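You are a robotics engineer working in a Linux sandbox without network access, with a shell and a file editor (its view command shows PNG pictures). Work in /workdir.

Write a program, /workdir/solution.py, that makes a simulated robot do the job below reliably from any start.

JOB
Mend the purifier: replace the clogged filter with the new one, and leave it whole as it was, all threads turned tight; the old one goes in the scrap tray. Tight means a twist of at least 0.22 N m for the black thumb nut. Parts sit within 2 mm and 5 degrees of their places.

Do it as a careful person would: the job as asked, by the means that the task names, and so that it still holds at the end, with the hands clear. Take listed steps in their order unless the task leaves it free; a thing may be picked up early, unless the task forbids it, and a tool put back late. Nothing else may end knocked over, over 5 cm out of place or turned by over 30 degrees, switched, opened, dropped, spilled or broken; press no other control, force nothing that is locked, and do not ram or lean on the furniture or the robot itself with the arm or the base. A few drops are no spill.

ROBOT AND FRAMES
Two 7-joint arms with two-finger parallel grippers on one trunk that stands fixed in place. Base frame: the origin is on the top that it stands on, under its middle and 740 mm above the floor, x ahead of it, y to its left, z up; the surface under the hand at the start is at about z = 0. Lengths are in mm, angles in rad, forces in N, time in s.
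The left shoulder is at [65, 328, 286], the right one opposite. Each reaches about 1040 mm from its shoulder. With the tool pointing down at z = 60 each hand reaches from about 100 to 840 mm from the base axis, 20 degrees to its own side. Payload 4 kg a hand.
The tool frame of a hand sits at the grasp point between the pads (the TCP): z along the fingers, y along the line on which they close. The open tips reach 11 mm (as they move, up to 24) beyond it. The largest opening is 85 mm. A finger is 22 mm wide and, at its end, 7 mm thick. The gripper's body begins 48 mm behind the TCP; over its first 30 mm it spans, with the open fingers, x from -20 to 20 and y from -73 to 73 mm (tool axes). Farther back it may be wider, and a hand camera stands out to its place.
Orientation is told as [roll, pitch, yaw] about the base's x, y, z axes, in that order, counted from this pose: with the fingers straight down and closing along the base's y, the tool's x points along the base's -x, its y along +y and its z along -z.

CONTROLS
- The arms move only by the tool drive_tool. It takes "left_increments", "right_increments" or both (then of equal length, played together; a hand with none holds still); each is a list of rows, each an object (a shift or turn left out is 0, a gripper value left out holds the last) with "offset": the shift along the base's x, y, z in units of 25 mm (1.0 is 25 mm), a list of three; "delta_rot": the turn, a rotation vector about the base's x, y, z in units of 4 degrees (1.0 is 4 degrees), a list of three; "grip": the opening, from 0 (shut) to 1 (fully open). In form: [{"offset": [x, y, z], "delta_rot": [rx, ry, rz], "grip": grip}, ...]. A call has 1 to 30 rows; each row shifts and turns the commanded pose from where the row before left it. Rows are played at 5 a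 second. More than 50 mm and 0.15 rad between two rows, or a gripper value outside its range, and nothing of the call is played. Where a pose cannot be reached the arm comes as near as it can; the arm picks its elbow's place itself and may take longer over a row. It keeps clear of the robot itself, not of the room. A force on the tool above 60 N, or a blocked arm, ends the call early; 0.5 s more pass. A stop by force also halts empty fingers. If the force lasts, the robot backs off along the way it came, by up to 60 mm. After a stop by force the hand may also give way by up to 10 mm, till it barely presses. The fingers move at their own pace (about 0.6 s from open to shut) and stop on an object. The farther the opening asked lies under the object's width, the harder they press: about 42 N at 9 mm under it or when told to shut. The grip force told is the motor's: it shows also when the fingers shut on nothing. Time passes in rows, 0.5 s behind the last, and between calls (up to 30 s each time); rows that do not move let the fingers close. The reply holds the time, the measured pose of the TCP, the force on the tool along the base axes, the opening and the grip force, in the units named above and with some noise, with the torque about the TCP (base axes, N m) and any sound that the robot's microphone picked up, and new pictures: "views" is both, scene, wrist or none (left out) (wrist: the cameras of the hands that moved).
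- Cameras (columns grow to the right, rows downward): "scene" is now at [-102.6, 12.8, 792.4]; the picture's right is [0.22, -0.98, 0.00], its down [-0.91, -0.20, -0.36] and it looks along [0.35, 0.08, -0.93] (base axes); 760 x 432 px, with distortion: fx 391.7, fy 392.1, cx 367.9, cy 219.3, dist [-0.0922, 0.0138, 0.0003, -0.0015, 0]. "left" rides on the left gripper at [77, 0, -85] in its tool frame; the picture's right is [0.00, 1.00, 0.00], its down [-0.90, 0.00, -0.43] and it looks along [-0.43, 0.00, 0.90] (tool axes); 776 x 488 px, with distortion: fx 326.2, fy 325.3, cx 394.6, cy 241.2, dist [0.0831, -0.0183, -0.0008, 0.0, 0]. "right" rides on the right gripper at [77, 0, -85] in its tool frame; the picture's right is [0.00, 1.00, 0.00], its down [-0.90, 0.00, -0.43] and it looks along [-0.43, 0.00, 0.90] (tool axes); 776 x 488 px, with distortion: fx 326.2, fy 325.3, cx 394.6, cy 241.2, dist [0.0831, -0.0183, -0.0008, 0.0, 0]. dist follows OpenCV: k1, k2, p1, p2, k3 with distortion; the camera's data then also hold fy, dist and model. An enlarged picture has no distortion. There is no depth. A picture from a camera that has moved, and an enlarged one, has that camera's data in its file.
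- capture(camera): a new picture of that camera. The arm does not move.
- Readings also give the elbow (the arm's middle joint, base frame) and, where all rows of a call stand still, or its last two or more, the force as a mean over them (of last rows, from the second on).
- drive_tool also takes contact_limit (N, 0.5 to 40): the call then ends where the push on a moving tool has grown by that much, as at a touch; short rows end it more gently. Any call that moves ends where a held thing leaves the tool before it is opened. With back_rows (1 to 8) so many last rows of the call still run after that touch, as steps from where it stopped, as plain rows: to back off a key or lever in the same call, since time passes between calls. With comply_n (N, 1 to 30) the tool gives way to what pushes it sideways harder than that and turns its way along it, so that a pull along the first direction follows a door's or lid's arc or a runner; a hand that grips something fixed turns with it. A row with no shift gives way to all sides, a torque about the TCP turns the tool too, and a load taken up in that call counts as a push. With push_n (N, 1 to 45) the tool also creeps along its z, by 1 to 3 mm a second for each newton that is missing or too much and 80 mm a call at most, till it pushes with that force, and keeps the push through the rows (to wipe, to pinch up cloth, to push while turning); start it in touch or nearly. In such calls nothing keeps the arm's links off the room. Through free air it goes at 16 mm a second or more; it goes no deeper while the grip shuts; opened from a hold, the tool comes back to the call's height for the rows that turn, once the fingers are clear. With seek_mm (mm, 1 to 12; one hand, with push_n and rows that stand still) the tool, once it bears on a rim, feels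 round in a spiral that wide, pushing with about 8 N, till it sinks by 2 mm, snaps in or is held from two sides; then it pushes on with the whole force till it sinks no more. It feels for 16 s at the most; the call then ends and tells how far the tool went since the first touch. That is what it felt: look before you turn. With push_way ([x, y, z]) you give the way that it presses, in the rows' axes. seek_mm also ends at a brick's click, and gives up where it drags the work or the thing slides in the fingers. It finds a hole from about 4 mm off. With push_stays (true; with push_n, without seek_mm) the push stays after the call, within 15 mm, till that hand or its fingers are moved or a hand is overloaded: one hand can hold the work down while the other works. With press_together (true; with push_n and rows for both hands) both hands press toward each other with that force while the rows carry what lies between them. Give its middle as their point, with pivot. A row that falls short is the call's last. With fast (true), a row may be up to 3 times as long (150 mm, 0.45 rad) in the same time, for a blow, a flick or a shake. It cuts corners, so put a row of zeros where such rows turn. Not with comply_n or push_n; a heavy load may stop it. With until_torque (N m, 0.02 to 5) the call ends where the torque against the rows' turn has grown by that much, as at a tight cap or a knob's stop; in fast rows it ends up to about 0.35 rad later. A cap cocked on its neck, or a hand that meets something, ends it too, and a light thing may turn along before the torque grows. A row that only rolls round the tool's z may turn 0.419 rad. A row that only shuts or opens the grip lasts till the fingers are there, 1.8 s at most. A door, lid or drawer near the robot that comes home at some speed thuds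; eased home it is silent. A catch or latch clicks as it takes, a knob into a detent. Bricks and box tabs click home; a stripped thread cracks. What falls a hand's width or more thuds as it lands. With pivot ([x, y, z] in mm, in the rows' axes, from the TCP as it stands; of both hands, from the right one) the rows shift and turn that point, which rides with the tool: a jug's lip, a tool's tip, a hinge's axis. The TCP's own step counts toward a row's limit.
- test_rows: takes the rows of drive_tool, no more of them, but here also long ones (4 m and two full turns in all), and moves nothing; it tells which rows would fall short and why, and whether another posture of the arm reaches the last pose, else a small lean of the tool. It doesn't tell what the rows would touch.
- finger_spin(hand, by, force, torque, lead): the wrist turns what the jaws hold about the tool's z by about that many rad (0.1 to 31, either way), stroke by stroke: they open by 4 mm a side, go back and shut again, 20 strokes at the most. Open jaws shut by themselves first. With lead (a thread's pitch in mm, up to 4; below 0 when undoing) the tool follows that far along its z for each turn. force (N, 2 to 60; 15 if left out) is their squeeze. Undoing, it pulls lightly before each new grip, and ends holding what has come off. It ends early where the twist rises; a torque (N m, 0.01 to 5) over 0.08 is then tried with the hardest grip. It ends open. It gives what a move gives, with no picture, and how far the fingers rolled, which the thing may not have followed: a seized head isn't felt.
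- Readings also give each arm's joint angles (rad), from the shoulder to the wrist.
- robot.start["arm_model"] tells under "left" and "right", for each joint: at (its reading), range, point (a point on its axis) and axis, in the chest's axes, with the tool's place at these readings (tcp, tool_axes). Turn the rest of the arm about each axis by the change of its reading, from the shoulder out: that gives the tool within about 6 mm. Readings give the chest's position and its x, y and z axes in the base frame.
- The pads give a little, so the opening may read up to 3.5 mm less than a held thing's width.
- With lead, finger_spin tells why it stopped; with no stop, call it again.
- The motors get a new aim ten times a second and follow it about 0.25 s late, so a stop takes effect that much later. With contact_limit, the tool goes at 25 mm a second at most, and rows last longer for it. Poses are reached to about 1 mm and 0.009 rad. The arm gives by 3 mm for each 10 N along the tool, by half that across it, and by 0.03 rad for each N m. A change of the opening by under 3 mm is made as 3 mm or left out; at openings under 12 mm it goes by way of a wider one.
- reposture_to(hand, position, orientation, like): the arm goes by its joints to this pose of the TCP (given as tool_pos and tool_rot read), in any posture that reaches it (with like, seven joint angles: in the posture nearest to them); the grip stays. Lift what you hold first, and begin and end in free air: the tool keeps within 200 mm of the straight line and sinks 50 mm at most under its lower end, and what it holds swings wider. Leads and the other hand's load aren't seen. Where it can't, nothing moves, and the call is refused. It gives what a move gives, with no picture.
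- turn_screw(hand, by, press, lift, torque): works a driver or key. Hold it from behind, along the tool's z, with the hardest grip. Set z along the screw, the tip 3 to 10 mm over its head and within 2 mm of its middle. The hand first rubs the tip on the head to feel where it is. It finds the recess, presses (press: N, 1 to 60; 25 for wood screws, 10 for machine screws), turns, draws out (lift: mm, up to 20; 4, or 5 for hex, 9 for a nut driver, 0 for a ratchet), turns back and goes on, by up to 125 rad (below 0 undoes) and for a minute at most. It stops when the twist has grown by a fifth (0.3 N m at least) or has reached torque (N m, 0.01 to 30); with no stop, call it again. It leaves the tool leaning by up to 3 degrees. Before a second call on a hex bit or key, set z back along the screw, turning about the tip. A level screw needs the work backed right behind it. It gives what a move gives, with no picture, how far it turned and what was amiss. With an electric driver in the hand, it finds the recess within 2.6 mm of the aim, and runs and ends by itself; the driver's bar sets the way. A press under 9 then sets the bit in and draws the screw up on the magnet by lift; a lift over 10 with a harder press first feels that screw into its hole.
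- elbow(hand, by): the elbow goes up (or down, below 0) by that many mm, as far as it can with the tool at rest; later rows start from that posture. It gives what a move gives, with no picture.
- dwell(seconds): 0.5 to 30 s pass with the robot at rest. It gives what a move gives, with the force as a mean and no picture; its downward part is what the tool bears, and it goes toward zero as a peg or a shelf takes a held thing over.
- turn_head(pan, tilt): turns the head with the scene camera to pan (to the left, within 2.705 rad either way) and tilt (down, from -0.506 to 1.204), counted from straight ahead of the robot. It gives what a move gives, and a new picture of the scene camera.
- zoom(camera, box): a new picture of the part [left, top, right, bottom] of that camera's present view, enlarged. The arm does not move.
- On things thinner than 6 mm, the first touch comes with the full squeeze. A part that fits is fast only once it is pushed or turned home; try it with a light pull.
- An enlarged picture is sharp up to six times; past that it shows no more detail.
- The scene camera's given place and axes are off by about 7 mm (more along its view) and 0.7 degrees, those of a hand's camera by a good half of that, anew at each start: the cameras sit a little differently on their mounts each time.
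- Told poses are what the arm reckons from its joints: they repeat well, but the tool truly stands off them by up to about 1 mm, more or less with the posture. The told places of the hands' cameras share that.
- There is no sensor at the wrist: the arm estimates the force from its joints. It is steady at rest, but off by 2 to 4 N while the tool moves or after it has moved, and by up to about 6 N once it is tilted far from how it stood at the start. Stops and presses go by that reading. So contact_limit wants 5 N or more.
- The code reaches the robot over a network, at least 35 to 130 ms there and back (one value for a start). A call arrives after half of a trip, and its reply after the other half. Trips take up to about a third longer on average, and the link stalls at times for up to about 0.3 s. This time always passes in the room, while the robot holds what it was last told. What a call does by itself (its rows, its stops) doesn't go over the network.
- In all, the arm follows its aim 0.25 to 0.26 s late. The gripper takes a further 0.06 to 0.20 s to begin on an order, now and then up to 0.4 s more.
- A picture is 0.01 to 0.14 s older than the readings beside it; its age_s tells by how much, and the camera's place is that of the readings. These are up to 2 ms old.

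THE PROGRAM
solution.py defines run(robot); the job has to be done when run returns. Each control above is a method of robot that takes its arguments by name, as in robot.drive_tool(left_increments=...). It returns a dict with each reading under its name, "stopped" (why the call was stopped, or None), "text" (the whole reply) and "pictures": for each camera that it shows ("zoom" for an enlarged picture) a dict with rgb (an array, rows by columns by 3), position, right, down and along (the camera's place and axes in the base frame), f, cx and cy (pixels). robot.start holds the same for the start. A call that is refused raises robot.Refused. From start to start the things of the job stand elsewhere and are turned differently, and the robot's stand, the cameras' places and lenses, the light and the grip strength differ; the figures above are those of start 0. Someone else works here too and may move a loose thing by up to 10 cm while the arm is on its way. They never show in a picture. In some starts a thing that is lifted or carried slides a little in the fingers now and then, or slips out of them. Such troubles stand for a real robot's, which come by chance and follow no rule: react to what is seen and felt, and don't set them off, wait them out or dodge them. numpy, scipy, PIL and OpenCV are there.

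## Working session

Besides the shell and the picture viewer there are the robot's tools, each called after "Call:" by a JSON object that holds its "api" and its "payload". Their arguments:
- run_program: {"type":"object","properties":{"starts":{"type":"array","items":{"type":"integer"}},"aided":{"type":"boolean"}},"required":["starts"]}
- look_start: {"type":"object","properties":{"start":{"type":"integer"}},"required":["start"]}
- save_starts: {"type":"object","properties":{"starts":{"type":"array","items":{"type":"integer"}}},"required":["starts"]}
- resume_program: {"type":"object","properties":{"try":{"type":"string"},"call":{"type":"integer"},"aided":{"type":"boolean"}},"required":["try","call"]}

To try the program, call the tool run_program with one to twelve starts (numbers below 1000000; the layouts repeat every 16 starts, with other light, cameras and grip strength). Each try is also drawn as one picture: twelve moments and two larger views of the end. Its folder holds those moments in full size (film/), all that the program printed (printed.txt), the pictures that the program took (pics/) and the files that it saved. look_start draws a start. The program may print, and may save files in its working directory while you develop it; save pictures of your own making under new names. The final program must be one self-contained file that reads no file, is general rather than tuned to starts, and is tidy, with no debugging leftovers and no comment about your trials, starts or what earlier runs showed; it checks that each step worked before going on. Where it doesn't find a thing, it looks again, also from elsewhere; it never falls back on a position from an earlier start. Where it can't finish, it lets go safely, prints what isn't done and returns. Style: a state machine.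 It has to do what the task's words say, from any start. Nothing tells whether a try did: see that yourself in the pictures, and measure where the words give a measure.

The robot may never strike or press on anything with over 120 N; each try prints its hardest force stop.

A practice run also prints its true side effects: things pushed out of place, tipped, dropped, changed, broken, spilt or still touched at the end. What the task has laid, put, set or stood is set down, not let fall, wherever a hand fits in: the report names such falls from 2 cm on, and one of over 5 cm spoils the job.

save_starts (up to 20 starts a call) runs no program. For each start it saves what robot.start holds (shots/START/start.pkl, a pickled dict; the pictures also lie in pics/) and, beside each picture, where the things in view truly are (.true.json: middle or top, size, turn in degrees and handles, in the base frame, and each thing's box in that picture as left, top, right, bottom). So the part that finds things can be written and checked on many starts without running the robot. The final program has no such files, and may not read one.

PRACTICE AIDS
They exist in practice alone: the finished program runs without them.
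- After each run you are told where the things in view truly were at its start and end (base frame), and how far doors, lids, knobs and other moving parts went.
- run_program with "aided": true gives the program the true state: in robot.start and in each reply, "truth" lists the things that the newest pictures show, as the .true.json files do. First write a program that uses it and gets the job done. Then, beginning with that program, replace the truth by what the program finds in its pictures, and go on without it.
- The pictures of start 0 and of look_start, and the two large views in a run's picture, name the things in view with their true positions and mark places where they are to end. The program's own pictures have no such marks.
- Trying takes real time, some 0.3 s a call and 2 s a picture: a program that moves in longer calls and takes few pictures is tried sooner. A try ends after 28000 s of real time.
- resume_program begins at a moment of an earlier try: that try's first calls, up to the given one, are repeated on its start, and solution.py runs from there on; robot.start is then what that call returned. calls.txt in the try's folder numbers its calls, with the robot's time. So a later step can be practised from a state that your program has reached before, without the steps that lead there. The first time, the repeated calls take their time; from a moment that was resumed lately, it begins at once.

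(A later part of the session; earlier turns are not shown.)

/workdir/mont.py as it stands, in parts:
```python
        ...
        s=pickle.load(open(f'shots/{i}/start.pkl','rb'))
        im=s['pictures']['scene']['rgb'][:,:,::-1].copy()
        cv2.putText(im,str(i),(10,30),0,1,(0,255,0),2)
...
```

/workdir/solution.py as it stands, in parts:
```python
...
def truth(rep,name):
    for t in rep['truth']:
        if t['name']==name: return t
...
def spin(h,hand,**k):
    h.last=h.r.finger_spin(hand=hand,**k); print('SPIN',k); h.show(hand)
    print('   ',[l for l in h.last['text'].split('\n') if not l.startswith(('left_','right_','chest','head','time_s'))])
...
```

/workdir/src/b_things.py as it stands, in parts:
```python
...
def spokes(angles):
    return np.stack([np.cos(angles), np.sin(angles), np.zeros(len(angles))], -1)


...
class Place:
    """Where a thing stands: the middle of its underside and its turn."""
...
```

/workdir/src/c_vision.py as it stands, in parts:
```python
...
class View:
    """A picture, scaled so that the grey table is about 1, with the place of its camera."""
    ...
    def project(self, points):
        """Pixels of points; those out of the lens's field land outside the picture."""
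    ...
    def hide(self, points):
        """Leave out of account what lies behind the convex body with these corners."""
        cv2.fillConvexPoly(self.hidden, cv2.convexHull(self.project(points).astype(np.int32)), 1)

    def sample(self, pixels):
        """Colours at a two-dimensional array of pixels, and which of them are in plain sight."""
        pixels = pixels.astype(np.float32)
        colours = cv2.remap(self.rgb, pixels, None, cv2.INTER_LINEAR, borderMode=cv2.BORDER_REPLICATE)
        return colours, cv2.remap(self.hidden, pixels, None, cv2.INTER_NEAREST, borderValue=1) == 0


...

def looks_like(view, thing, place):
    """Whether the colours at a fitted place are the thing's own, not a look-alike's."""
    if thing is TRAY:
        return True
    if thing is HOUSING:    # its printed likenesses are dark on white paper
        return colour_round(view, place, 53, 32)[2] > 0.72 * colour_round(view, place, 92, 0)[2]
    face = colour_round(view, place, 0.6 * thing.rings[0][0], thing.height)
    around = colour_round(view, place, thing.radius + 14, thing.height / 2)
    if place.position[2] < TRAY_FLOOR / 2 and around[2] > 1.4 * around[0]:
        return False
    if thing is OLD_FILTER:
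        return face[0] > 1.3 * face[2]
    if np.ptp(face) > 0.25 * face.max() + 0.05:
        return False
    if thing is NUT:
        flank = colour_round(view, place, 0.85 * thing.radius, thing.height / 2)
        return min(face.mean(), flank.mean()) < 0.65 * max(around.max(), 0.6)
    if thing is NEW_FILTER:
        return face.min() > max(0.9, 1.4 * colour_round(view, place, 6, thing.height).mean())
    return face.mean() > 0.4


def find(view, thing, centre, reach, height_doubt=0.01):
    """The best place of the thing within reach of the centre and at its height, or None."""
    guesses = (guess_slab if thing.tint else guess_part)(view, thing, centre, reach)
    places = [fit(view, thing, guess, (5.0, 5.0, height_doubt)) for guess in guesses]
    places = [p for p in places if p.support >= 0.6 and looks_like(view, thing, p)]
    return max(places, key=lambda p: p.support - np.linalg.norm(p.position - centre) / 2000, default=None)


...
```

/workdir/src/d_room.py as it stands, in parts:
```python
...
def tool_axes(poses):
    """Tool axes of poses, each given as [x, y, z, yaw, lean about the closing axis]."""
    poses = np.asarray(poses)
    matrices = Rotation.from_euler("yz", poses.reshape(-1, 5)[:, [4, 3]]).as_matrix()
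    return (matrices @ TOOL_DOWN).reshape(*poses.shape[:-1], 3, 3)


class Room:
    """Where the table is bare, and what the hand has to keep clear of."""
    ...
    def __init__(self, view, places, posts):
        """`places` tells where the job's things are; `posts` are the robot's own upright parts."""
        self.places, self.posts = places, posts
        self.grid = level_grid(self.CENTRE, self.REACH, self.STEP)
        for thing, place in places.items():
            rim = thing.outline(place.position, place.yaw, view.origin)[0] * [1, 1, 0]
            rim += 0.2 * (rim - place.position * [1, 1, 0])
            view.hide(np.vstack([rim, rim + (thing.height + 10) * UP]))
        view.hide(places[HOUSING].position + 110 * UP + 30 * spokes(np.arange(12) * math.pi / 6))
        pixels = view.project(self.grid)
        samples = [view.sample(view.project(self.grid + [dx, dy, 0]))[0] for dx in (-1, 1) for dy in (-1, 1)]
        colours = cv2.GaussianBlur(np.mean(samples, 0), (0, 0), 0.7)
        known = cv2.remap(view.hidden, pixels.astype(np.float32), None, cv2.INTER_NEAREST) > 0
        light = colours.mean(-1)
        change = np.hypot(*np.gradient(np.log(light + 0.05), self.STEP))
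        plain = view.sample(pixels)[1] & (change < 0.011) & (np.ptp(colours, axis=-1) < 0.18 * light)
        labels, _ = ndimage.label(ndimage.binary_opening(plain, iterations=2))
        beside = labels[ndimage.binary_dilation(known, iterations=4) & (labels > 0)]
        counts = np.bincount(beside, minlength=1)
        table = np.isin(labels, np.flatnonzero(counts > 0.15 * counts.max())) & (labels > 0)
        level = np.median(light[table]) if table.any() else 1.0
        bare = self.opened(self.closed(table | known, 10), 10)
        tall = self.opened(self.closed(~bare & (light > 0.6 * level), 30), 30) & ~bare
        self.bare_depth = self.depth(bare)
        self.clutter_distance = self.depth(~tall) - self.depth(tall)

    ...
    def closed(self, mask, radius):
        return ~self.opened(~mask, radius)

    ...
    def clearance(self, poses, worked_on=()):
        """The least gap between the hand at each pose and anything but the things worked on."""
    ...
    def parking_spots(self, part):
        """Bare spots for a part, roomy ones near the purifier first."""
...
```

View /tmp/m.png

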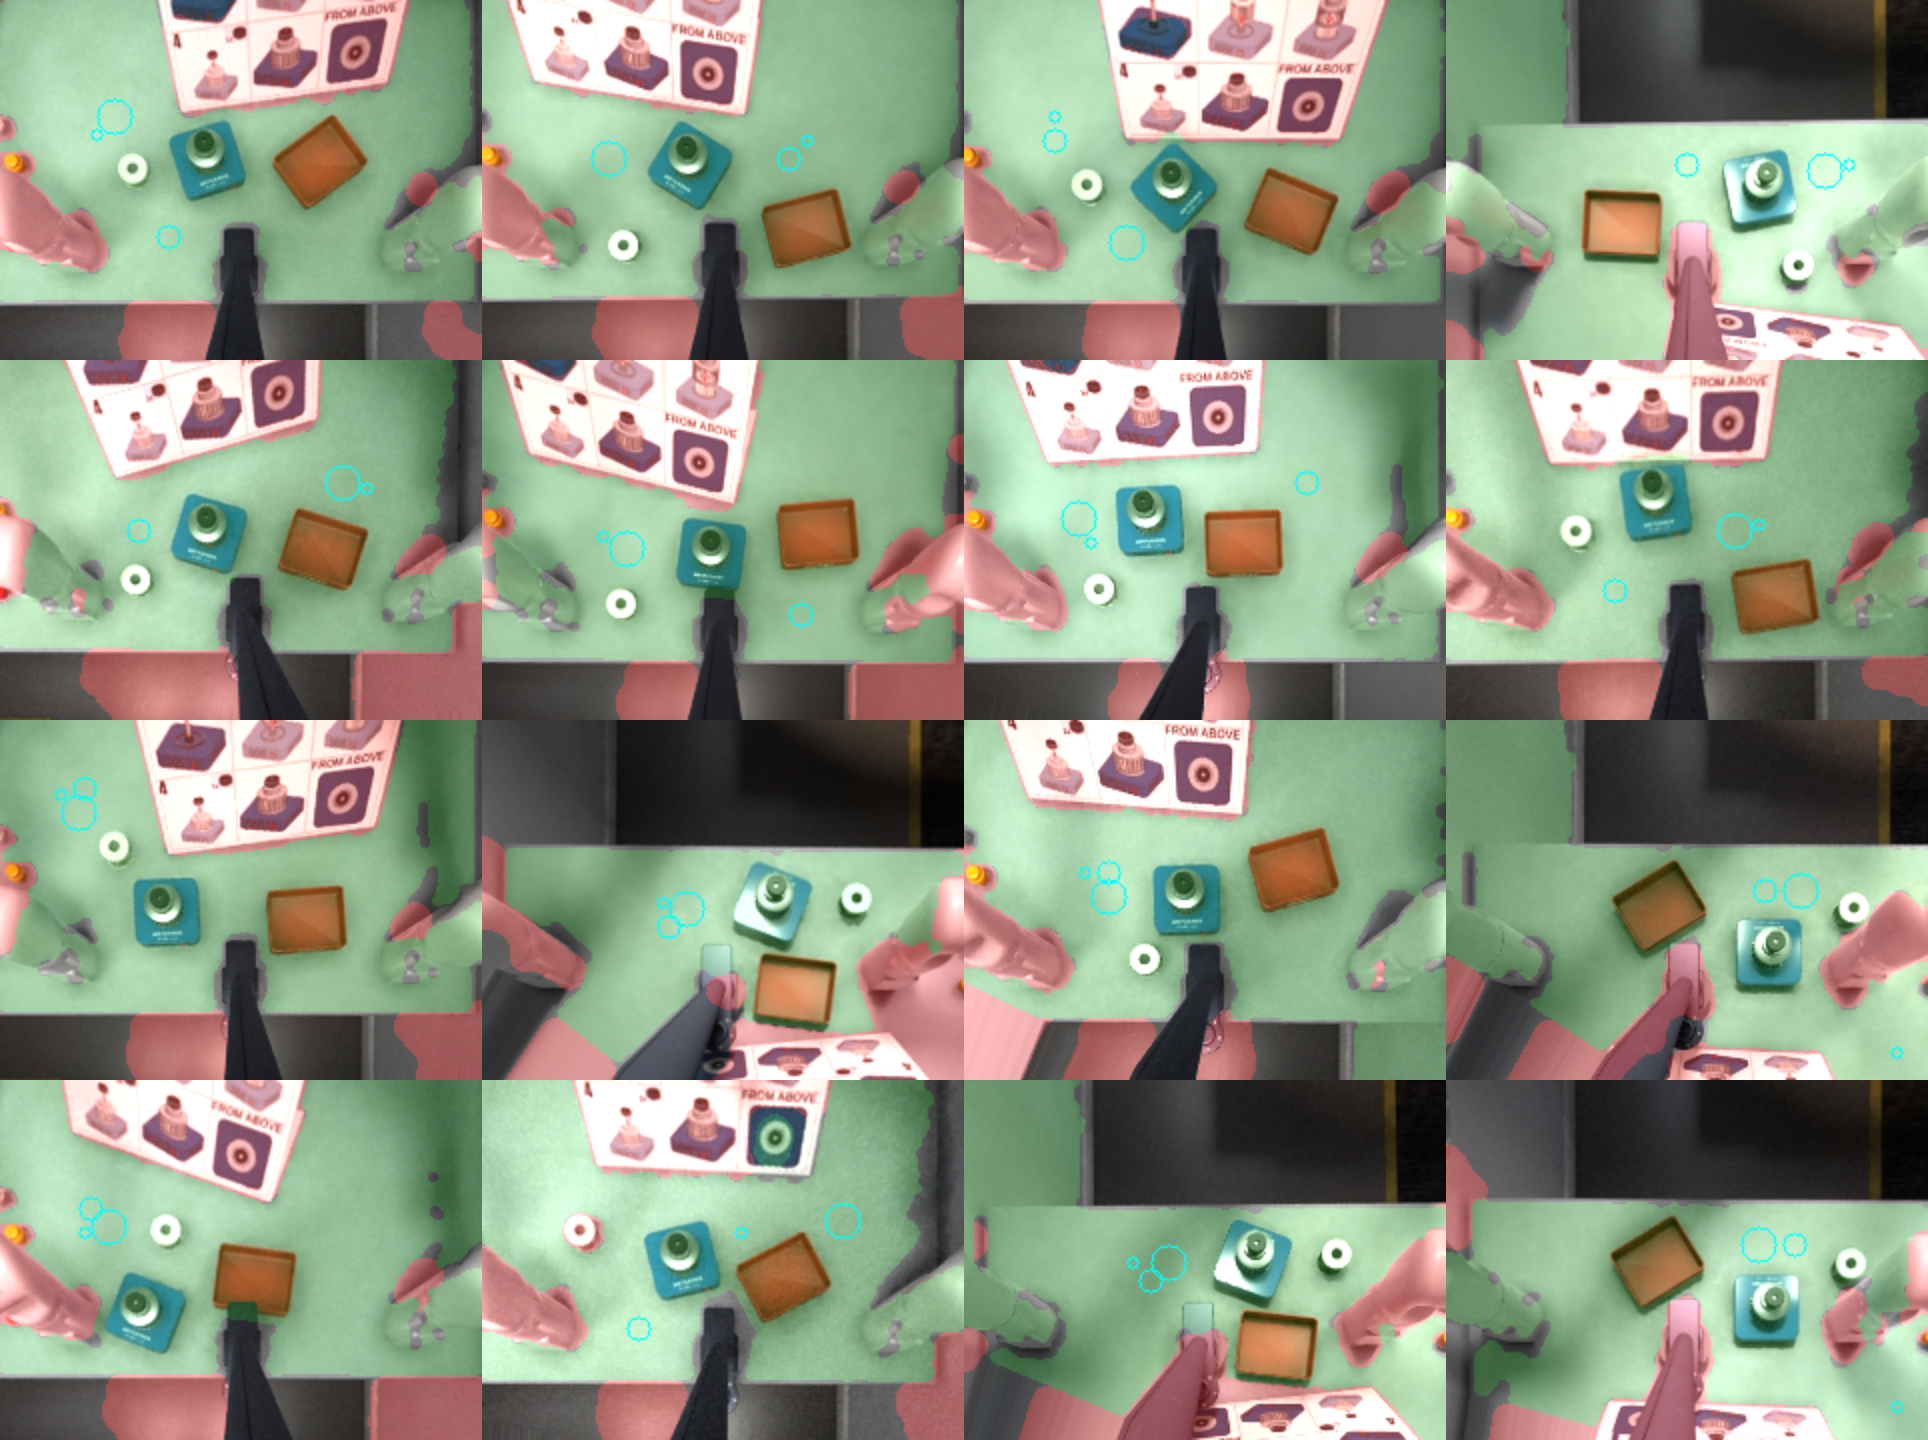

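```bash
cd /workdir && python - <<'EOF'
import re
p='src/c_vision.py'; s=open(p).read()
s=s.replace('''def looks_like(view, thing, place):
    """Whether the colours at a fitted place are the thing's own, not a look-alike's."""''','''def looks_like(view, thing, place, level):
    """Whether the colours at a place, on that level, are the thing's own, not a look-alike's."""''')
s=s.replace("if place.position[2] < TRAY_FLOOR / 2 and","if level == 0 and")
s=s.replace("looks_like(view, thing, p)]","looks_like(view, thing, p, centre[2])]")
open(p,'w').write(s)
p='src/d_room.py'; s=open(p).read()
s=s.replace('''        view.hide(places[HOUSING].position + 110 * UP + 30 * spokes(np.arange(12) * math.pi / 6))
        pixels = view.project(self.grid)
''','''        circle = spokes(np.arange(12) * math.pi / 6)
        view.hide(places[HOUSING].position + 110 * UP + 30 * circle)
        pixels = view.project(self.grid)
        known = cv2.remap(view.hidden, pixels.astype(np.float32), None, cv2.INTER_NEAREST) > 0
        for foot, radius, top in posts:
            if foot[2] == 0:
                view.hide(np.vstack([foot + (radius + 12) * circle + z * UP for z in (0, top)]))
        visible = view.sample(pixels)[1]
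''')
s=s.replace('''        known = cv2.remap(view.hidden, pixels.astype(np.float32), None, cv2.INTER_NEAREST) > 0
        light =''','''        light =''')
s=s.replace("plain = view.sample(pixels)[1] &","plain = visible &")
s=s.replace("self.closed(~bare & (light > 0.6 * level), 30), 30) & ~bare","self.closed(visible & ~bare & (light > 0.6 * level), 30), 30) & ~bare")
open(p,'w').write(s)
EOF
cat > src/e_arm.py <<'EOF'


# ---------------------------------------------------------------- moving

class Setback(Exception):
    """A step did not work; the state machine regroups and tries it again."""


def wrapped(angle, period=2 * math.pi):
    return (angle + period / 2) % period - period / 2


def raised(pose, height):
    """The same pose at another height."""
    return np.concatenate([pose[:2], [height], pose[3:]])


def rows_through(poses):
    """One row of drive_tool for each step from pose to pose."""
    axes = Rotation.from_matrix(tool_axes(poses))
    turns = np.degrees((axes[1:] * axes[:-1].inv()).as_rotvec()) / 4
    shifts = np.diff(np.asarray(poses)[:, :3], axis=0) / 25
    return [{"offset": shift.tolist(), "delta_rot": turn.tolist()} for shift, turn in zip(shifts, turns)]


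class Arm:
    """One arm with its hand and camera. Poses are [x, y, z, yaw, lean]."""

    WRIST = 310.0           # from the grasp point back to the wrist
    FULL_OPENING = 85.0

    def __init__(self, robot, side):
        self.robot, self.side = robot, side
        self.sign = 1 if side == "right" else -1
        model = robot.start["arm_model"][side]
        self.shoulder = np.array([*model["point"][0][:2], 0.0]) + robot.start["chest position"]
        self.rest = np.array([self.shoulder[0] + 270, self.shoulder[1], 500.0, math.pi, 0.0])
        self.mount = np.zeros(6)
        self.reading = robot.start
        self.forget_aim()

    # what the arm tells

    def read(self, name):
        return np.array(self.reading[f"{self.side}_{name}"], float)

    @property
    def gap(self):
        return float(self.read("finger_gap"))

    @property
    def pose(self):
        roll, pitch, yaw = self.read("tool_rot")
        return np.append(self.read("tool_pos"), [yaw, pitch])

    def forget_aim(self):
        """Take the measured pose for the commanded one, after a move that ended on its own."""
        self.aim, self.aim_roll = self.pose, self.read("tool_rot")[0]

    def call(self, control, **arguments):
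        """Use a control that moves the arm; gives why it was stopped, if it was."""
        self.reading = getattr(self.robot, control)(**arguments)
        return self.reading["stopped"]

    def look(self, held=None):
        """A view from the hand's camera, with the fingers and a held part left out."""
        view = View(self.robot.capture(camera=self.side)["pictures"][self.side], self.mount)
        axes, half = tool_axes(self.pose), self.gap / 2
        tip = 25.0 - half ** 2 / 160
        for side in (-1, 1):
            corners = [[x, side * y, z] for x in (-14, 14)
                       for y, z in ((half - 2, tip), (half + 10, tip), (half - 2, -40), (half + 45, -40))]
            view.hide(self.pose[:3] + np.array(corners) @ axes.T)
        if held:
            rim = self.pose[:3] + (held.radius + 2) * spokes(np.arange(16) * math.pi / 8)
            view.hide(np.vstack([rim - (held.hold + 4) * UP, rim + (held.height - held.hold) * UP]))
        return view

    # plain moves

    def drive(self, poses, opening=None, **options):
        """Play one row for each pose; gives why the move ended early, if it did."""
        rows = rows_through([self.aim, *poses])
        if self.aim_roll:
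            level = Rotation.from_euler("z", self.aim[3]).apply([-math.degrees(self.aim_roll) / 4, 0, 0])
            rows[0]["delta_rot"] = (rows[0]["delta_rot"] + level).tolist()
        if opening is not None:
            rows[0]["grip"] = min(opening / self.FULL_OPENING, 1.0)
        for first in range(0, len(rows), 30):
            stopped = self.call("drive_tool", **{f"{self.side}_increments": rows[first:first + 30]}, **options)
            if stopped:
                self.forget_aim()
                return stopped
        self.aim, self.aim_roll = np.array(poses[-1], float), 0.0
        return None

    def steps_to(self, waypoints, stride):
        """Poses along the waypoints, at most a stride apart, easing out at the end."""
        chain = np.array([self.aim, *waypoints])
        legs = np.diff(chain, axis=0)
        lengths = np.maximum(np.linalg.norm(legs[:, :3], axis=1) / stride,
                             np.linalg.norm(legs[:, 3:], axis=1) / 0.13) + 1e-6
        marks = np.append(0.0, np.cumsum(lengths))
        whole = math.ceil(marks[-1])
        stops = np.linspace(0, marks[-1], whole + 1)[1:]
        if whole > 1:
            stops = np.insert(stops, -1, marks[-1] * (1 - 0.3 / whole))
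        return np.stack([np.interp(stops, marks, column) for column in chain.T], 1)

    def move(self, *waypoints, opening=None, stride=35.0):
        """Go through free air, and make sure that the hand arrived."""
        stopped = self.drive(self.steps_to(waypoints, stride), opening)
        if stopped or np.linalg.norm(self.offset()[:3]) > 6 or abs(self.offset()[3]) > 0.08:
            self.forget_aim()
            raise Setback(f"the {self.side} hand did not arrive ({stopped or 'out of reach'})")

    def offset(self):
        """How far the hand stands off its aim."""
        offset = self.pose - self.aim
        offset[3] = wrapped(offset[3])
        return offset

    def settle(self, pose):
        """Go to a nearby pose and trim the hand's place to within a fraction of a millimetre."""
        self.move(pose, stride=20.0)
        for _ in range(3):
            if np.linalg.norm(self.offset()[:2]) < 0.5 and abs(self.offset()[2]) < 0.8:
                break
            self.aim[:3] += 0.6 * self.offset()[:3]
            self.move(pose)

    def rise(self, height, opening=None):
        if self.aim[2] < height - 1 or opening is not None:
            self.move(raised(self.aim, max(height, self.aim[2])), opening=opening, stride=25.0)

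    def feel_down(self, height, limit):
        """Sink to a height, slowly at the end; gives whether something was touched on the way."""
        start = self.aim[2]
        slow = max(min(start - height, 16.0), 0.1)
        heights = np.concatenate([np.arange(start, height + slow, -5.0)[1:],
                                  np.linspace(height + slow, height, math.ceil(slow / 2.5) + 1)])
        return bool(self.drive([raised(self.aim, z) for z in heights], contact_limit=limit))

    def grip(self, opening):
        self.drive([self.aim], opening)

    def park(self):
        """Go up and fold the arm away over its own side."""
        self.drive(self.steps_to([raised(self.aim, max(self.aim[2], 400.0))], 35.0))
        self.call("reposture_to", hand=self.side, position=self.rest[:3].tolist(),
                  orientation=[0.0, 0.0, math.pi], like=[0.0, 0.0, 0.0, 1.2, 0.0, 1.9, 0.0])
        self.forget_aim()

    # planning

    def wrist_offset(self, poses):
        return poses[..., :3] - self.WRIST * tool_axes(poses)[..., 2] - self.shoulder

    def wrist_roll(self, poses):
        """The last joint's angle, about, at poses that are reached from the present one."""
        here, there = self.wrist_offset(self.aim), self.wrist_offset(poses)
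        swing = np.arctan2(there[..., 1], there[..., 0]) - math.atan2(here[1], here[0])
        return self.read("joint angles")[6] + self.sign * (poses[..., 3] - self.aim[3] - swing)

    def stances(self, room, station, lean):
        """Poses at a station with that lean, as (cost, pose), leaving out those that cannot work."""
        yaws = self.aim[3] + np.arange(-7, 7, math.radians(15))
        poses = np.array([[*station.point, yaw, lean] for yaw in yaws])
        shaft = np.array([poses + [0, 0, rise, 0, 0] for rise in (0, max(station.top - station.point[2], 0))])
        gap = room.clearance(shaft, station.worked_on).min(0)
        stretch = np.linalg.norm(self.wrist_offset(shaft), axis=-1)
        roll = self.wrist_roll(poses)
        cost = (np.maximum(35 - gap, 0) / 8 + np.maximum(285 - stretch.min(0), 0) / 12
                + 2 * np.maximum(np.abs(roll) - 2, 0) + 5 * abs(lean)
                + station.insist * np.abs(roll - station.roll))
        usable = (gap > 0) & (stretch.min(0) > 246) & (stretch.max(0) < 700) & (np.abs(roll) < 3.0)
        return list(zip(cost[usable], poses[usable]))

    @staticmethod
    def routes(room, start, goal):
        """Lists of waypoints that lead round the trunk to a pose, the best first."""
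        share = np.linspace(0, 1, 7)[1:]
        bow = np.sin(share * math.pi)
        bearing = np.interp(share, [0, 1], [math.atan2(p[1], p[0]) for p in (start, goal)])
        distance = np.interp(share, [0, 1], [math.hypot(p[0], p[1]) for p in (start, goal)])
        rated = []
        for out, up in ((0, 0), (40, 0), (80, 30), (130, 120)):
            route = start + share[:, None] * (goal - start)
            route[:, :2] = ((distance + out * bow)[:, None] * spokes(bearing))[:, :2]
            route[:, 2] += up * bow
            gap = room.clearance(route[:-1]).min()
            if gap > 0:
                rated.append((max(25 - gap, 0) + out / 10, route))
        return [route for _, route in sorted(rated, key=lambda pair: pair[0])[:2]]

    def can_follow(self, waypoints):
        rows = rows_through([self.aim, *waypoints])
        return "fall short" not in self.robot.test_rows(**{f"{self.side}_increments": rows})["text"]

    def way_to(self, room, station, pose, before=()):
        """Waypoints to above a pose at a station, tested down to that pose itself; or None."""
        for route in self.routes(room, before[-1] if before else self.aim, raised(pose, station.top)):
            if self.can_follow([*before, *route, pose]):
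                return list(route)
        return None

    def approach(self, room, station, onward=None, leans=(0.0,), opening=None):
        """Go above a station, in a stance that also lets the hand go on to the onward one."""
        choices = []
        for lean in leans:
            seconds = self.stances(room, onward, lean) if onward else [(0.0, None)]
            for (cost, first), (more, second) in itertools.product(self.stances(room, station, lean), seconds):
                turning = abs(first[3] - self.aim[3]) + (abs(second[3] - first[3]) if onward else 0)
                choices.append((cost + more + 0.25 * turning, first, second))
        choices.sort(key=lambda choice: choice[0])
        failed, ways = [], {}
        for _, first, second in choices:
            if any(pose is not None and np.abs(pose - bad).max() < 0.3 and pose[4] == bad[4]
                   for bad in failed for pose in (first, second)):
                continue
            if len(failed) > 30:
                break
            if tuple(first) not in ways:
                ways[tuple(first)] = self.way_to(room, station, first)
            way = ways[tuple(first)]
            if way is None:
                failed.append(first)
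            elif onward and not self.way_to(room, onward, second, [*way, first, way[-1]]):
                failed.append(second)
            else:
                self.move(*way, opening=opening)
                return
        raise Setback(f"no way for the {self.side} hand to {np.round(station.point).tolist()}")


@dataclass
class Station:
    """A point that the hand is to come down on from `top`."""
    point: np.ndarray
    top: float
    worked_on: tuple = ()   # things that the hand is meant to come close to there
    roll: float = 0.0       # the last joint's preferred angle ...
    insist: float = 0.0     # ... and how much that counts
EOF
cat > src/f_task.py <<'EOF'


# ---------------------------------------------------------------- the job

class Mender:
    """The state machine: each state is a method that gives the next state."""

    TRAVEL = 165.0          # the grasp point's height between places
    LEANS = (0.0, 0.18, -0.18, 0.32, -0.32, 0.46, -0.46, 0.6, -0.6)
    TRIES = 6
    TIGHT = 0.32            # N m, with a margin over what the job asks

    def __init__(self, robot):
        self.robot = robot
        self.arms = [Arm(robot, side) for side in ("left", "right")]
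        self.arm = None
        self.room = None
        self.places = {}
        self.stack = [OLD_FILTER, GUARD, NUT]   # what sits on the rod, from below
        self.held = None
        self.steps = [
            (self.survey, "find the purifier, the new filter and the tray"),
            (self.measure, "measure the purifier's place"),
            (self.undo_nut, "undo the thumb nut and set it aside"),
            (self.lift_guard, "take the guard off"),
            (self.scrap_old_filter, "put the clogged filter in the scrap tray"),
            (self.fit_new_filter, "put the new filter on"),
            (self.fit_guard, "put the guard back"),
            (self.fit_nut, "put the thumb nut back"),
            (self.tighten, "turn the thumb nut tight"),
            (self.withdraw, "take the hand clear")]

    def run(self):
        for index, (state, _) in enumerate(self.steps):
            for attempt in range(self.TRIES):
                try:
                    if attempt:
                        self.regroup()
                    state()
                    break
                except (Setback, self.robot.Refused) as why:
                    print(f"{state.__name__}: {why}")
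            else:
                print("Not done:", "; ".join(task for _, task in self.steps[index:]))
                return
        print("The purifier is mended.")

    # states

    def survey(self):
        for arm in self.arms:
            arm.park()
            arm.grip(20.0)
        view = View(self.robot.turn_head(pan=0.0, tilt=1.204)["pictures"]["scene"])
        for thing in (HOUSING, TRAY, NEW_FILTER):
            place = find(view, thing, Room.CENTRE, 380, 8.0)
            if place is None:
                raise Setback(f"the {thing.name} is not in sight")
            place.position = view.origin + (place.position - view.origin) * view.origin[2] / (view.origin[2] - place.position[2])
            self.places[thing] = place
        self.arm, idle = self.arms[::-1] if self.places[HOUSING].position[1] > 0 else self.arms
        self.posts = [(np.zeros(3), 46.0, 230.0), (230 * UP, 40.0, 900.0),
                      (self.arm.shoulder * [1, 1, 0], 48.0, 330.0), (idle.shoulder * [1, 1, 0], 48.0, 680.0),
                      (idle.rest[:3] - 25 * UP, 45.0, 900.0)]
        self.scene = view
        self.room = Room(view, self.places, self.posts)

    def measure(self):
        arm, views, places = self.arm, [], []
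        arm.mount = np.zeros(6)
        for roll, height in ((-1.7, 240.0), (-1.7, 160.0), (0.0, 200.0), (1.7, 160.0), (1.7, 240.0)):
            station = Station(self.places[HOUSING].position + height * UP, height, (), roll, 3.0)
            arm.approach(self.room, station, opening=85.0)
            view = arm.look()
            place = find(view, HOUSING, self.places[HOUSING].position * [1, 1, 0], 130, 8.0)
            if place is None:
                raise Setback("the purifier is not in sight")
            if places:
                place.yaw = places[0].yaw + wrapped(place.yaw - places[0].yaw, math.pi / 2)
            self.places[HOUSING] = Place(place.position * [1, 1, 0], place.yaw)
            views.append(view)
            places.append(place)
        mount, place, worst = calibrate(views, places)
        if worst > 1.0:
            raise Setback("the views of the purifier disagree")
        arm.mount = mount
        self.note(HOUSING, place)

    def undo_nut(self):
        arm = self.arm
        if NUT in self.stack:
            self.reach_nut(116.5)
            arm.grip(0.0)
            self.check_grip(NUT)
            for _ in range(10):
                stopped = arm.call("finger_spin", hand=arm.side, by=-25.0, force=25.0, lead=-THREAD_PITCH)
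                arm.forget_aim()
                if stopped and "come off" in stopped:
                    break
            else:
                raise Setback("the nut does not come off")
            arm.grip(0.0)
            self.lift(NUT)
        self.set_aside(NUT)

    def lift_guard(self):
        if GUARD in self.stack:
            self.pick(GUARD)
        self.set_aside(GUARD)

    def scrap_old_filter(self):
        self.pick(OLD_FILTER, TRAY)
        self.put(OLD_FILTER, TRAY)

    def fit_new_filter(self):
        self.pick(NEW_FILTER, HOUSING)
        self.put(NEW_FILTER, HOUSING)

    def fit_guard(self):
        self.pick(GUARD, HOUSING)
        self.put(GUARD, HOUSING)

    def fit_nut(self):
        self.pick(NUT, HOUSING)
        self.put(NUT, HOUSING)

    def tighten(self):
        arm = self.arm
        for _ in range(8):
            stopped = arm.call("finger_spin", hand=arm.side, by=25.0, force=20.0, lead=THREAD_PITCH, torque=0.25)
            arm.forget_aim()
            if stopped:
                break
        arm.rise(self.TRAVEL, 56.0)
        self.reach_nut(119.0)
        for _ in range(2):
            arm.grip(0.0)
            arm.call("dwell", seconds=2.0)
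            for _ in range(5):
                arm.drive([arm.aim - [0, 0, 0, 0.03 * k, 0] for k in (1, 2, 3)], push_n=10.0)
                arm.call("dwell", seconds=2.0)
            arm.grip(56.0)
            arm.call("dwell", seconds=2.0)
            break

    def withdraw(self):
        self.arm.rise(260.0, 60.0)
        self.arm.look()

    def regroup(self):
        if self.arm:
            self.arm.rise(self.TRAVEL)

    # where things are

    def note(self, thing, place):
        self.places[thing] = place
        for part in self.stack:
            self.places[part] = Place(self.places[HOUSING].position + part.seat * UP)

    def observe(self, thing):
        """Look at a thing from where the hand is; gives how far it is from where it was thought."""
        thing = HOUSING if thing in self.stack else thing
        before = self.places[thing]
        place = find(self.arm.look(self.held), thing, before.position, 130)
        if place is None:
            raise Setback(f"the {thing.name} is not in sight")
        self.note(thing, place)
        return np.linalg.norm(place.position - before.position)

    def station_at(self, part):
        near = (HOUSING, *self.stack) if part in self.stack else (part,)
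        return Station(self.places[part].position + part.hold * UP, self.TRAVEL, near)

    def station_for(self, part, home):
        floor = TRAY_FLOOR if home is TRAY else part.seat
        near = (TRAY,) if home is TRAY else (HOUSING, *self.stack)
        return Station(self.places[home].position + (floor + part.hold) * UP, self.TRAVEL, (part, *near))

    # handling

    def above(self, point, height):
        return np.concatenate([point[:2], [height], self.arm.aim[3:]])

    def reach_nut(self, height):
        for _ in range(3):
            self.arm.approach(self.room, self.station_at(NUT), opening=NUT.opening)
            if self.observe(HOUSING) < 10:
                break
        self.arm.settle(self.above(self.places[HOUSING].position, 142.0))
        if self.arm.feel_down(height, 10.0):
            raise Setback("something is in the way of the fingers")

    def check_grip(self, part):
        if abs(self.arm.gap - 2 * part.radius) > 3.5:
            raise Setback(f"the {part.name} is not in the fingers")

    def lift(self, part):
        self.check_grip(part)
        self.held = part
        if part in self.stack:
            self.stack.remove(part)
        del self.places[part]
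        self.arm.rise(self.TRAVEL)
        self.check_grip(part)

    def pick(self, part, home=None):
        arm = self.arm
        if self.held is part:
            return
        leans = self.LEANS if part in (OLD_FILTER, NEW_FILTER) else (0.0,)
        for _ in range(4):
            onward = home and self.station_for(part, home)
            arm.approach(self.room, self.station_at(part), onward, leans, part.opening)
            if self.observe(part) > 12:
                continue
            close = self.places[part].position[2] + part.height + 32
            arm.settle(self.above(self.places[part].position, close))
            if self.observe(part) < 5:
                break
            arm.rise(self.TRAVEL)
        else:
            raise Setback(f"the {part.name} does not stay put")
        arm.settle(self.above(self.places[part].position, close))
        if arm.feel_down(self.station_at(part).point[2], 10.0):
            raise Setback(f"something is in the way round the {part.name}")
        arm.grip(0.0)
        self.lift(part)

    def lower(self, part, floor):
        """Sink till the held part rests; gives whether it rests on that floor."""
        for limit in (7.0, 11.0):
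            touched = self.arm.feel_down(floor + part.hold - 6, limit)
            self.check_grip(part)
            if touched and abs(self.arm.pose[2] - part.hold - floor) < 2.5:
                return True
        return False

    def release(self, part, floor):
        self.places[part] = Place(np.append(self.arm.pose[:2], floor))
        self.held = None
        self.arm.grip(min(part.opening, 2 * part.radius + 16))
        self.arm.rise(self.TRAVEL)

    def set_aside(self, part):
        arm = self.arm
        for spot in itertools.islice(self.room.parking_spots(part), 8):
            try:
                arm.approach(self.room, Station(spot + part.hold * UP, self.TRAVEL))
            except Setback:
                continue
            arm.move(raised(arm.aim, part.hold + 45))
            if self.lower(part, 0.0):
                self.release(part, 0.0)
                self.observe(part)
                return
            arm.rise(self.TRAVEL)
        raise Setback(f"no room for the {part.name}")

    def put(self, part, home):
        arm = self.arm
        for _ in range(4):
            arm.approach(self.room, self.station_for(part, home), leans=(round(arm.aim[4], 2),))
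            self.check_grip(part)
            if self.observe(home) < 12:
                break
        else:
            raise Setback(f"the {home.name} does not stay put")
        floor = TRAY_FLOOR if home is TRAY else 97.0 if part is NUT else part.seat
        clear = TRAY.height + 25 if home is TRAY else ROD_TOP + 20
        arm.settle(self.above(self.places[home].position, clear + part.hold))
        if not self.lower(part, floor):
            raise Setback(f"the {part.name} does not go home")
        if home is HOUSING:
            self.stack.append(part)
        if part is NUT:
            self.held = None
            self.note(HOUSING, self.places[HOUSING])
        else:
            self.release(part, floor)


def run(robot):
    Mender(robot).run()
EOF
cat > dev/debug.py <<'EOF'


# ======================= development wrapper (not part of the final program)
import pickle as _pk, time as _time, traceback as _tb
_LOG=open('log.txt','w'); _DATA=[]; _M=[None]
_NAMES={HOUSING:'blue purifier housing',TRAY:'scrap tray',NUT:'black thumb nut',GUARD:'steel filter guard',OLD_FILTER:'clogged filter',NEW_FILTER:'new filter'}
def _log(*a): print(*a,file=_LOG,flush=True)
_print=print
def print(*a,**k):
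    if not k: _log('PRINT',*a)
    _print(*a,**k)
class _Spy:
    def __init__(s,r): s._r=r; s.start=r.start; s.Refused=r.Refused; s.n=0; s.truth={}
    def __getattr__(s,name):
        def f(**k):
            try: rep=getattr(s._r,name)(**k)
            except s.Refused as e: _log('REFUSED',name,e); raise
            s.n+=1
            a={x:(f'{len(v)} rows' if x.endswith('increments') else v) for x,v in k.items() if x not in('hand','like','orientation')}
            side=k.get('hand') or ('left' if 'left_increments' in k else 'right')
            if name=='test_rows': _log(s.n,'  test',rep['text'][:170].replace('\n',' '))
            elif name in('capture','zoom','turn_head'):
                s.truth={t['name']:t for t in rep.get('truth') or []}
                _log(s.n,name,a,' '.join(f"{n.split()[-2][:3]+n.split()[-1][:3]}:{t['centre'][:2]}z{t['foot_top_z'][0]:.0f}y{t['yaw']:.0f}"+(f"TILT{t['tilt']}" if t['tilt'] else '') for n,t in s.truth.items() if n in _NAMES.values()))
            else:
                g=lambda x:rep[side+'_'+x]
                _log(s.n,f"t{rep['time_s']:.0f}",name,side[0],' '.join(f'{x}={v}' for x,v in a.items()).replace(side+'_increments=',''),g('tool_pos'),g('tool_rot'),'F',g('contact_force'),'Mz',g('moment')[2],'gap',g('finger_gap'),g('grasp_force'),'q',np.round(g('joint angles'),1).tolist(),rep.get('fingers rolled',''),('STOP '+rep['stopped'][:150]) if rep['stopped'] else '')
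            return rep
        return f
_find=find
def find(view,thing,centre,reach,*a,**k):
    t0=_time.time(); p=_find(view,thing,centre,reach,*a,**k); t=_M[0].robot.truth.get(_NAMES[thing])
    err=None if (p is None or t is None) else np.round(p.position-[*t['centre'][:2],t['foot_top_z'][0]],1).tolist()
    _log('   FIND',thing.name,'none' if p is None else f'{np.round(p.position,1).tolist()} yaw {math.degrees(p.yaw):.0f} sup {p.support:.2f}','err',err,f'{_time.time()-t0:.1f}s')
    _DATA.append(dict(n=_M[0].robot.n,thing=thing.name,centre=np.array(centre),reach=reach,truth=t,place=p and (p.position.copy(),p.yaw,p.support),mount=None if _M[0].arm is None else _M[0].arm.mount.copy(),hidden=np.packbits(view.hidden),cam=view.told_origin))
    return p
_cal=calibrate
def calibrate(v,p):
    r=_cal(v,p); _log('   CAL',np.round(r[0][:3],1),np.round(np.degrees(r[0][3:]),2),np.round(r[1].position,1),round(r[2],2)); return r
def run(robot):
    m=_M[0]=Mender(_Spy(robot))
    def wrap(f):
        def g():
            _log('=====',f.__name__); return f()
        g.__name__=f.__name__; return g
    m.steps=[(wrap(f),t) for f,t in m.steps]
    try: m.run()
    except Exception: _log(_tb.format_exc()); _print(_tb.format_exc()[-600:])
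    _pk.dump(_DATA,open('finds.pkl','wb'))
EOF
cat > dev/build.sh <<'EOF'
#!/bin/bash
# build.sh [debug|final] [extra files]
cd /workdir; m=$1; shift
cat src/[a-y]_*.py > solution.py
[ "$m" = debug ] && cat dev/debug.py "$@" >> solution.py
python -m py_compile solution.py && wc -l solution.py
EOF
chmod +x dev/build.sh; dev/build.sh debug
```

```text
1007 solution.py
```

Call:
{"api": "run_program", "payload": {"starts": [0], "aided": true}}

```text
start 0: the program ran to its end; ended at 294 s after 51 calls; force stops 0; side effects: ft guard is still touched; picture: runs/019_start0/film.png
truly, at the start (base frame, mm): blue purifier housing middle [230.0, 61.0, 51.0], turned -73.0 degrees; new filter middle [209.0, 206.0, 20.0], turned 58.0 degrees; steel filter guard middle [230.0, 61.0, 62.0], turned -73.0 degrees; black thumb nut middle [230.0, 61.0, 99.0], turned -73.0 degrees; clogged filter middle [230.0, 61.0, 54.0], turned -73.0 degrees; scrap top [226.0, -160.0, 4.0], turned -54.0 degrees; leaflet middle [462.0, -80.0, 133.0], turned -82.0 degrees; small white push button middle [303.0, 480.0, 18.0], turned -90.0 degrees; scrap tray middle [226.0, -160.0, 18.0], turned -54.0 degrees; yellow push button middle [228.0, 445.0, 18.0], turned -90.0 degrees; leaflet middle [466.0, 720.0, 133.0], turned -90.0 degrees
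truly, at the end (base frame, mm): blue purifier housing middle [231.0, 62.0, 51.0], turned -72.0 degrees; new filter middle [209.0, 206.0, 20.0], turned 58.0 degrees; steel filter guard middle [231.0, 62.0, 161.0], turned -72.0 degrees; black thumb nut middle [103.0, 156.0, 9.0], turned -107.0 degrees; clogged filter middle [231.0, 61.0, 54.0], turned -72.0 degrees; scrap top [226.0, -160.0, 4.0], turned -54.0 degrees; scrap tray middle [226.0, -160.0, 18.0], turned -54.0 degrees; leaflet middle [462.0, -80.0, 133.0], turned -82.0 degrees; yellow push button middle [228.0, 445.0, 18.0], turned -90.0 degrees; small white push button middle [303.0, 480.0, 18.0], turned -90.0 degrees
lift_guard: no room for the filter guard
lift_guard: no room for the filter guard
lift_guard: no room for the filter guard
lift_guard: no room for the filter guard
lift_guard: no room for the filter guard
lift_guard: no room for the filter guard
Not done: take the guard off; put the clogged filter in the scrap tray; put the new filter on; put the guard back; put the thumb nut back; turn the thumb nut tight; take the hand clear
```

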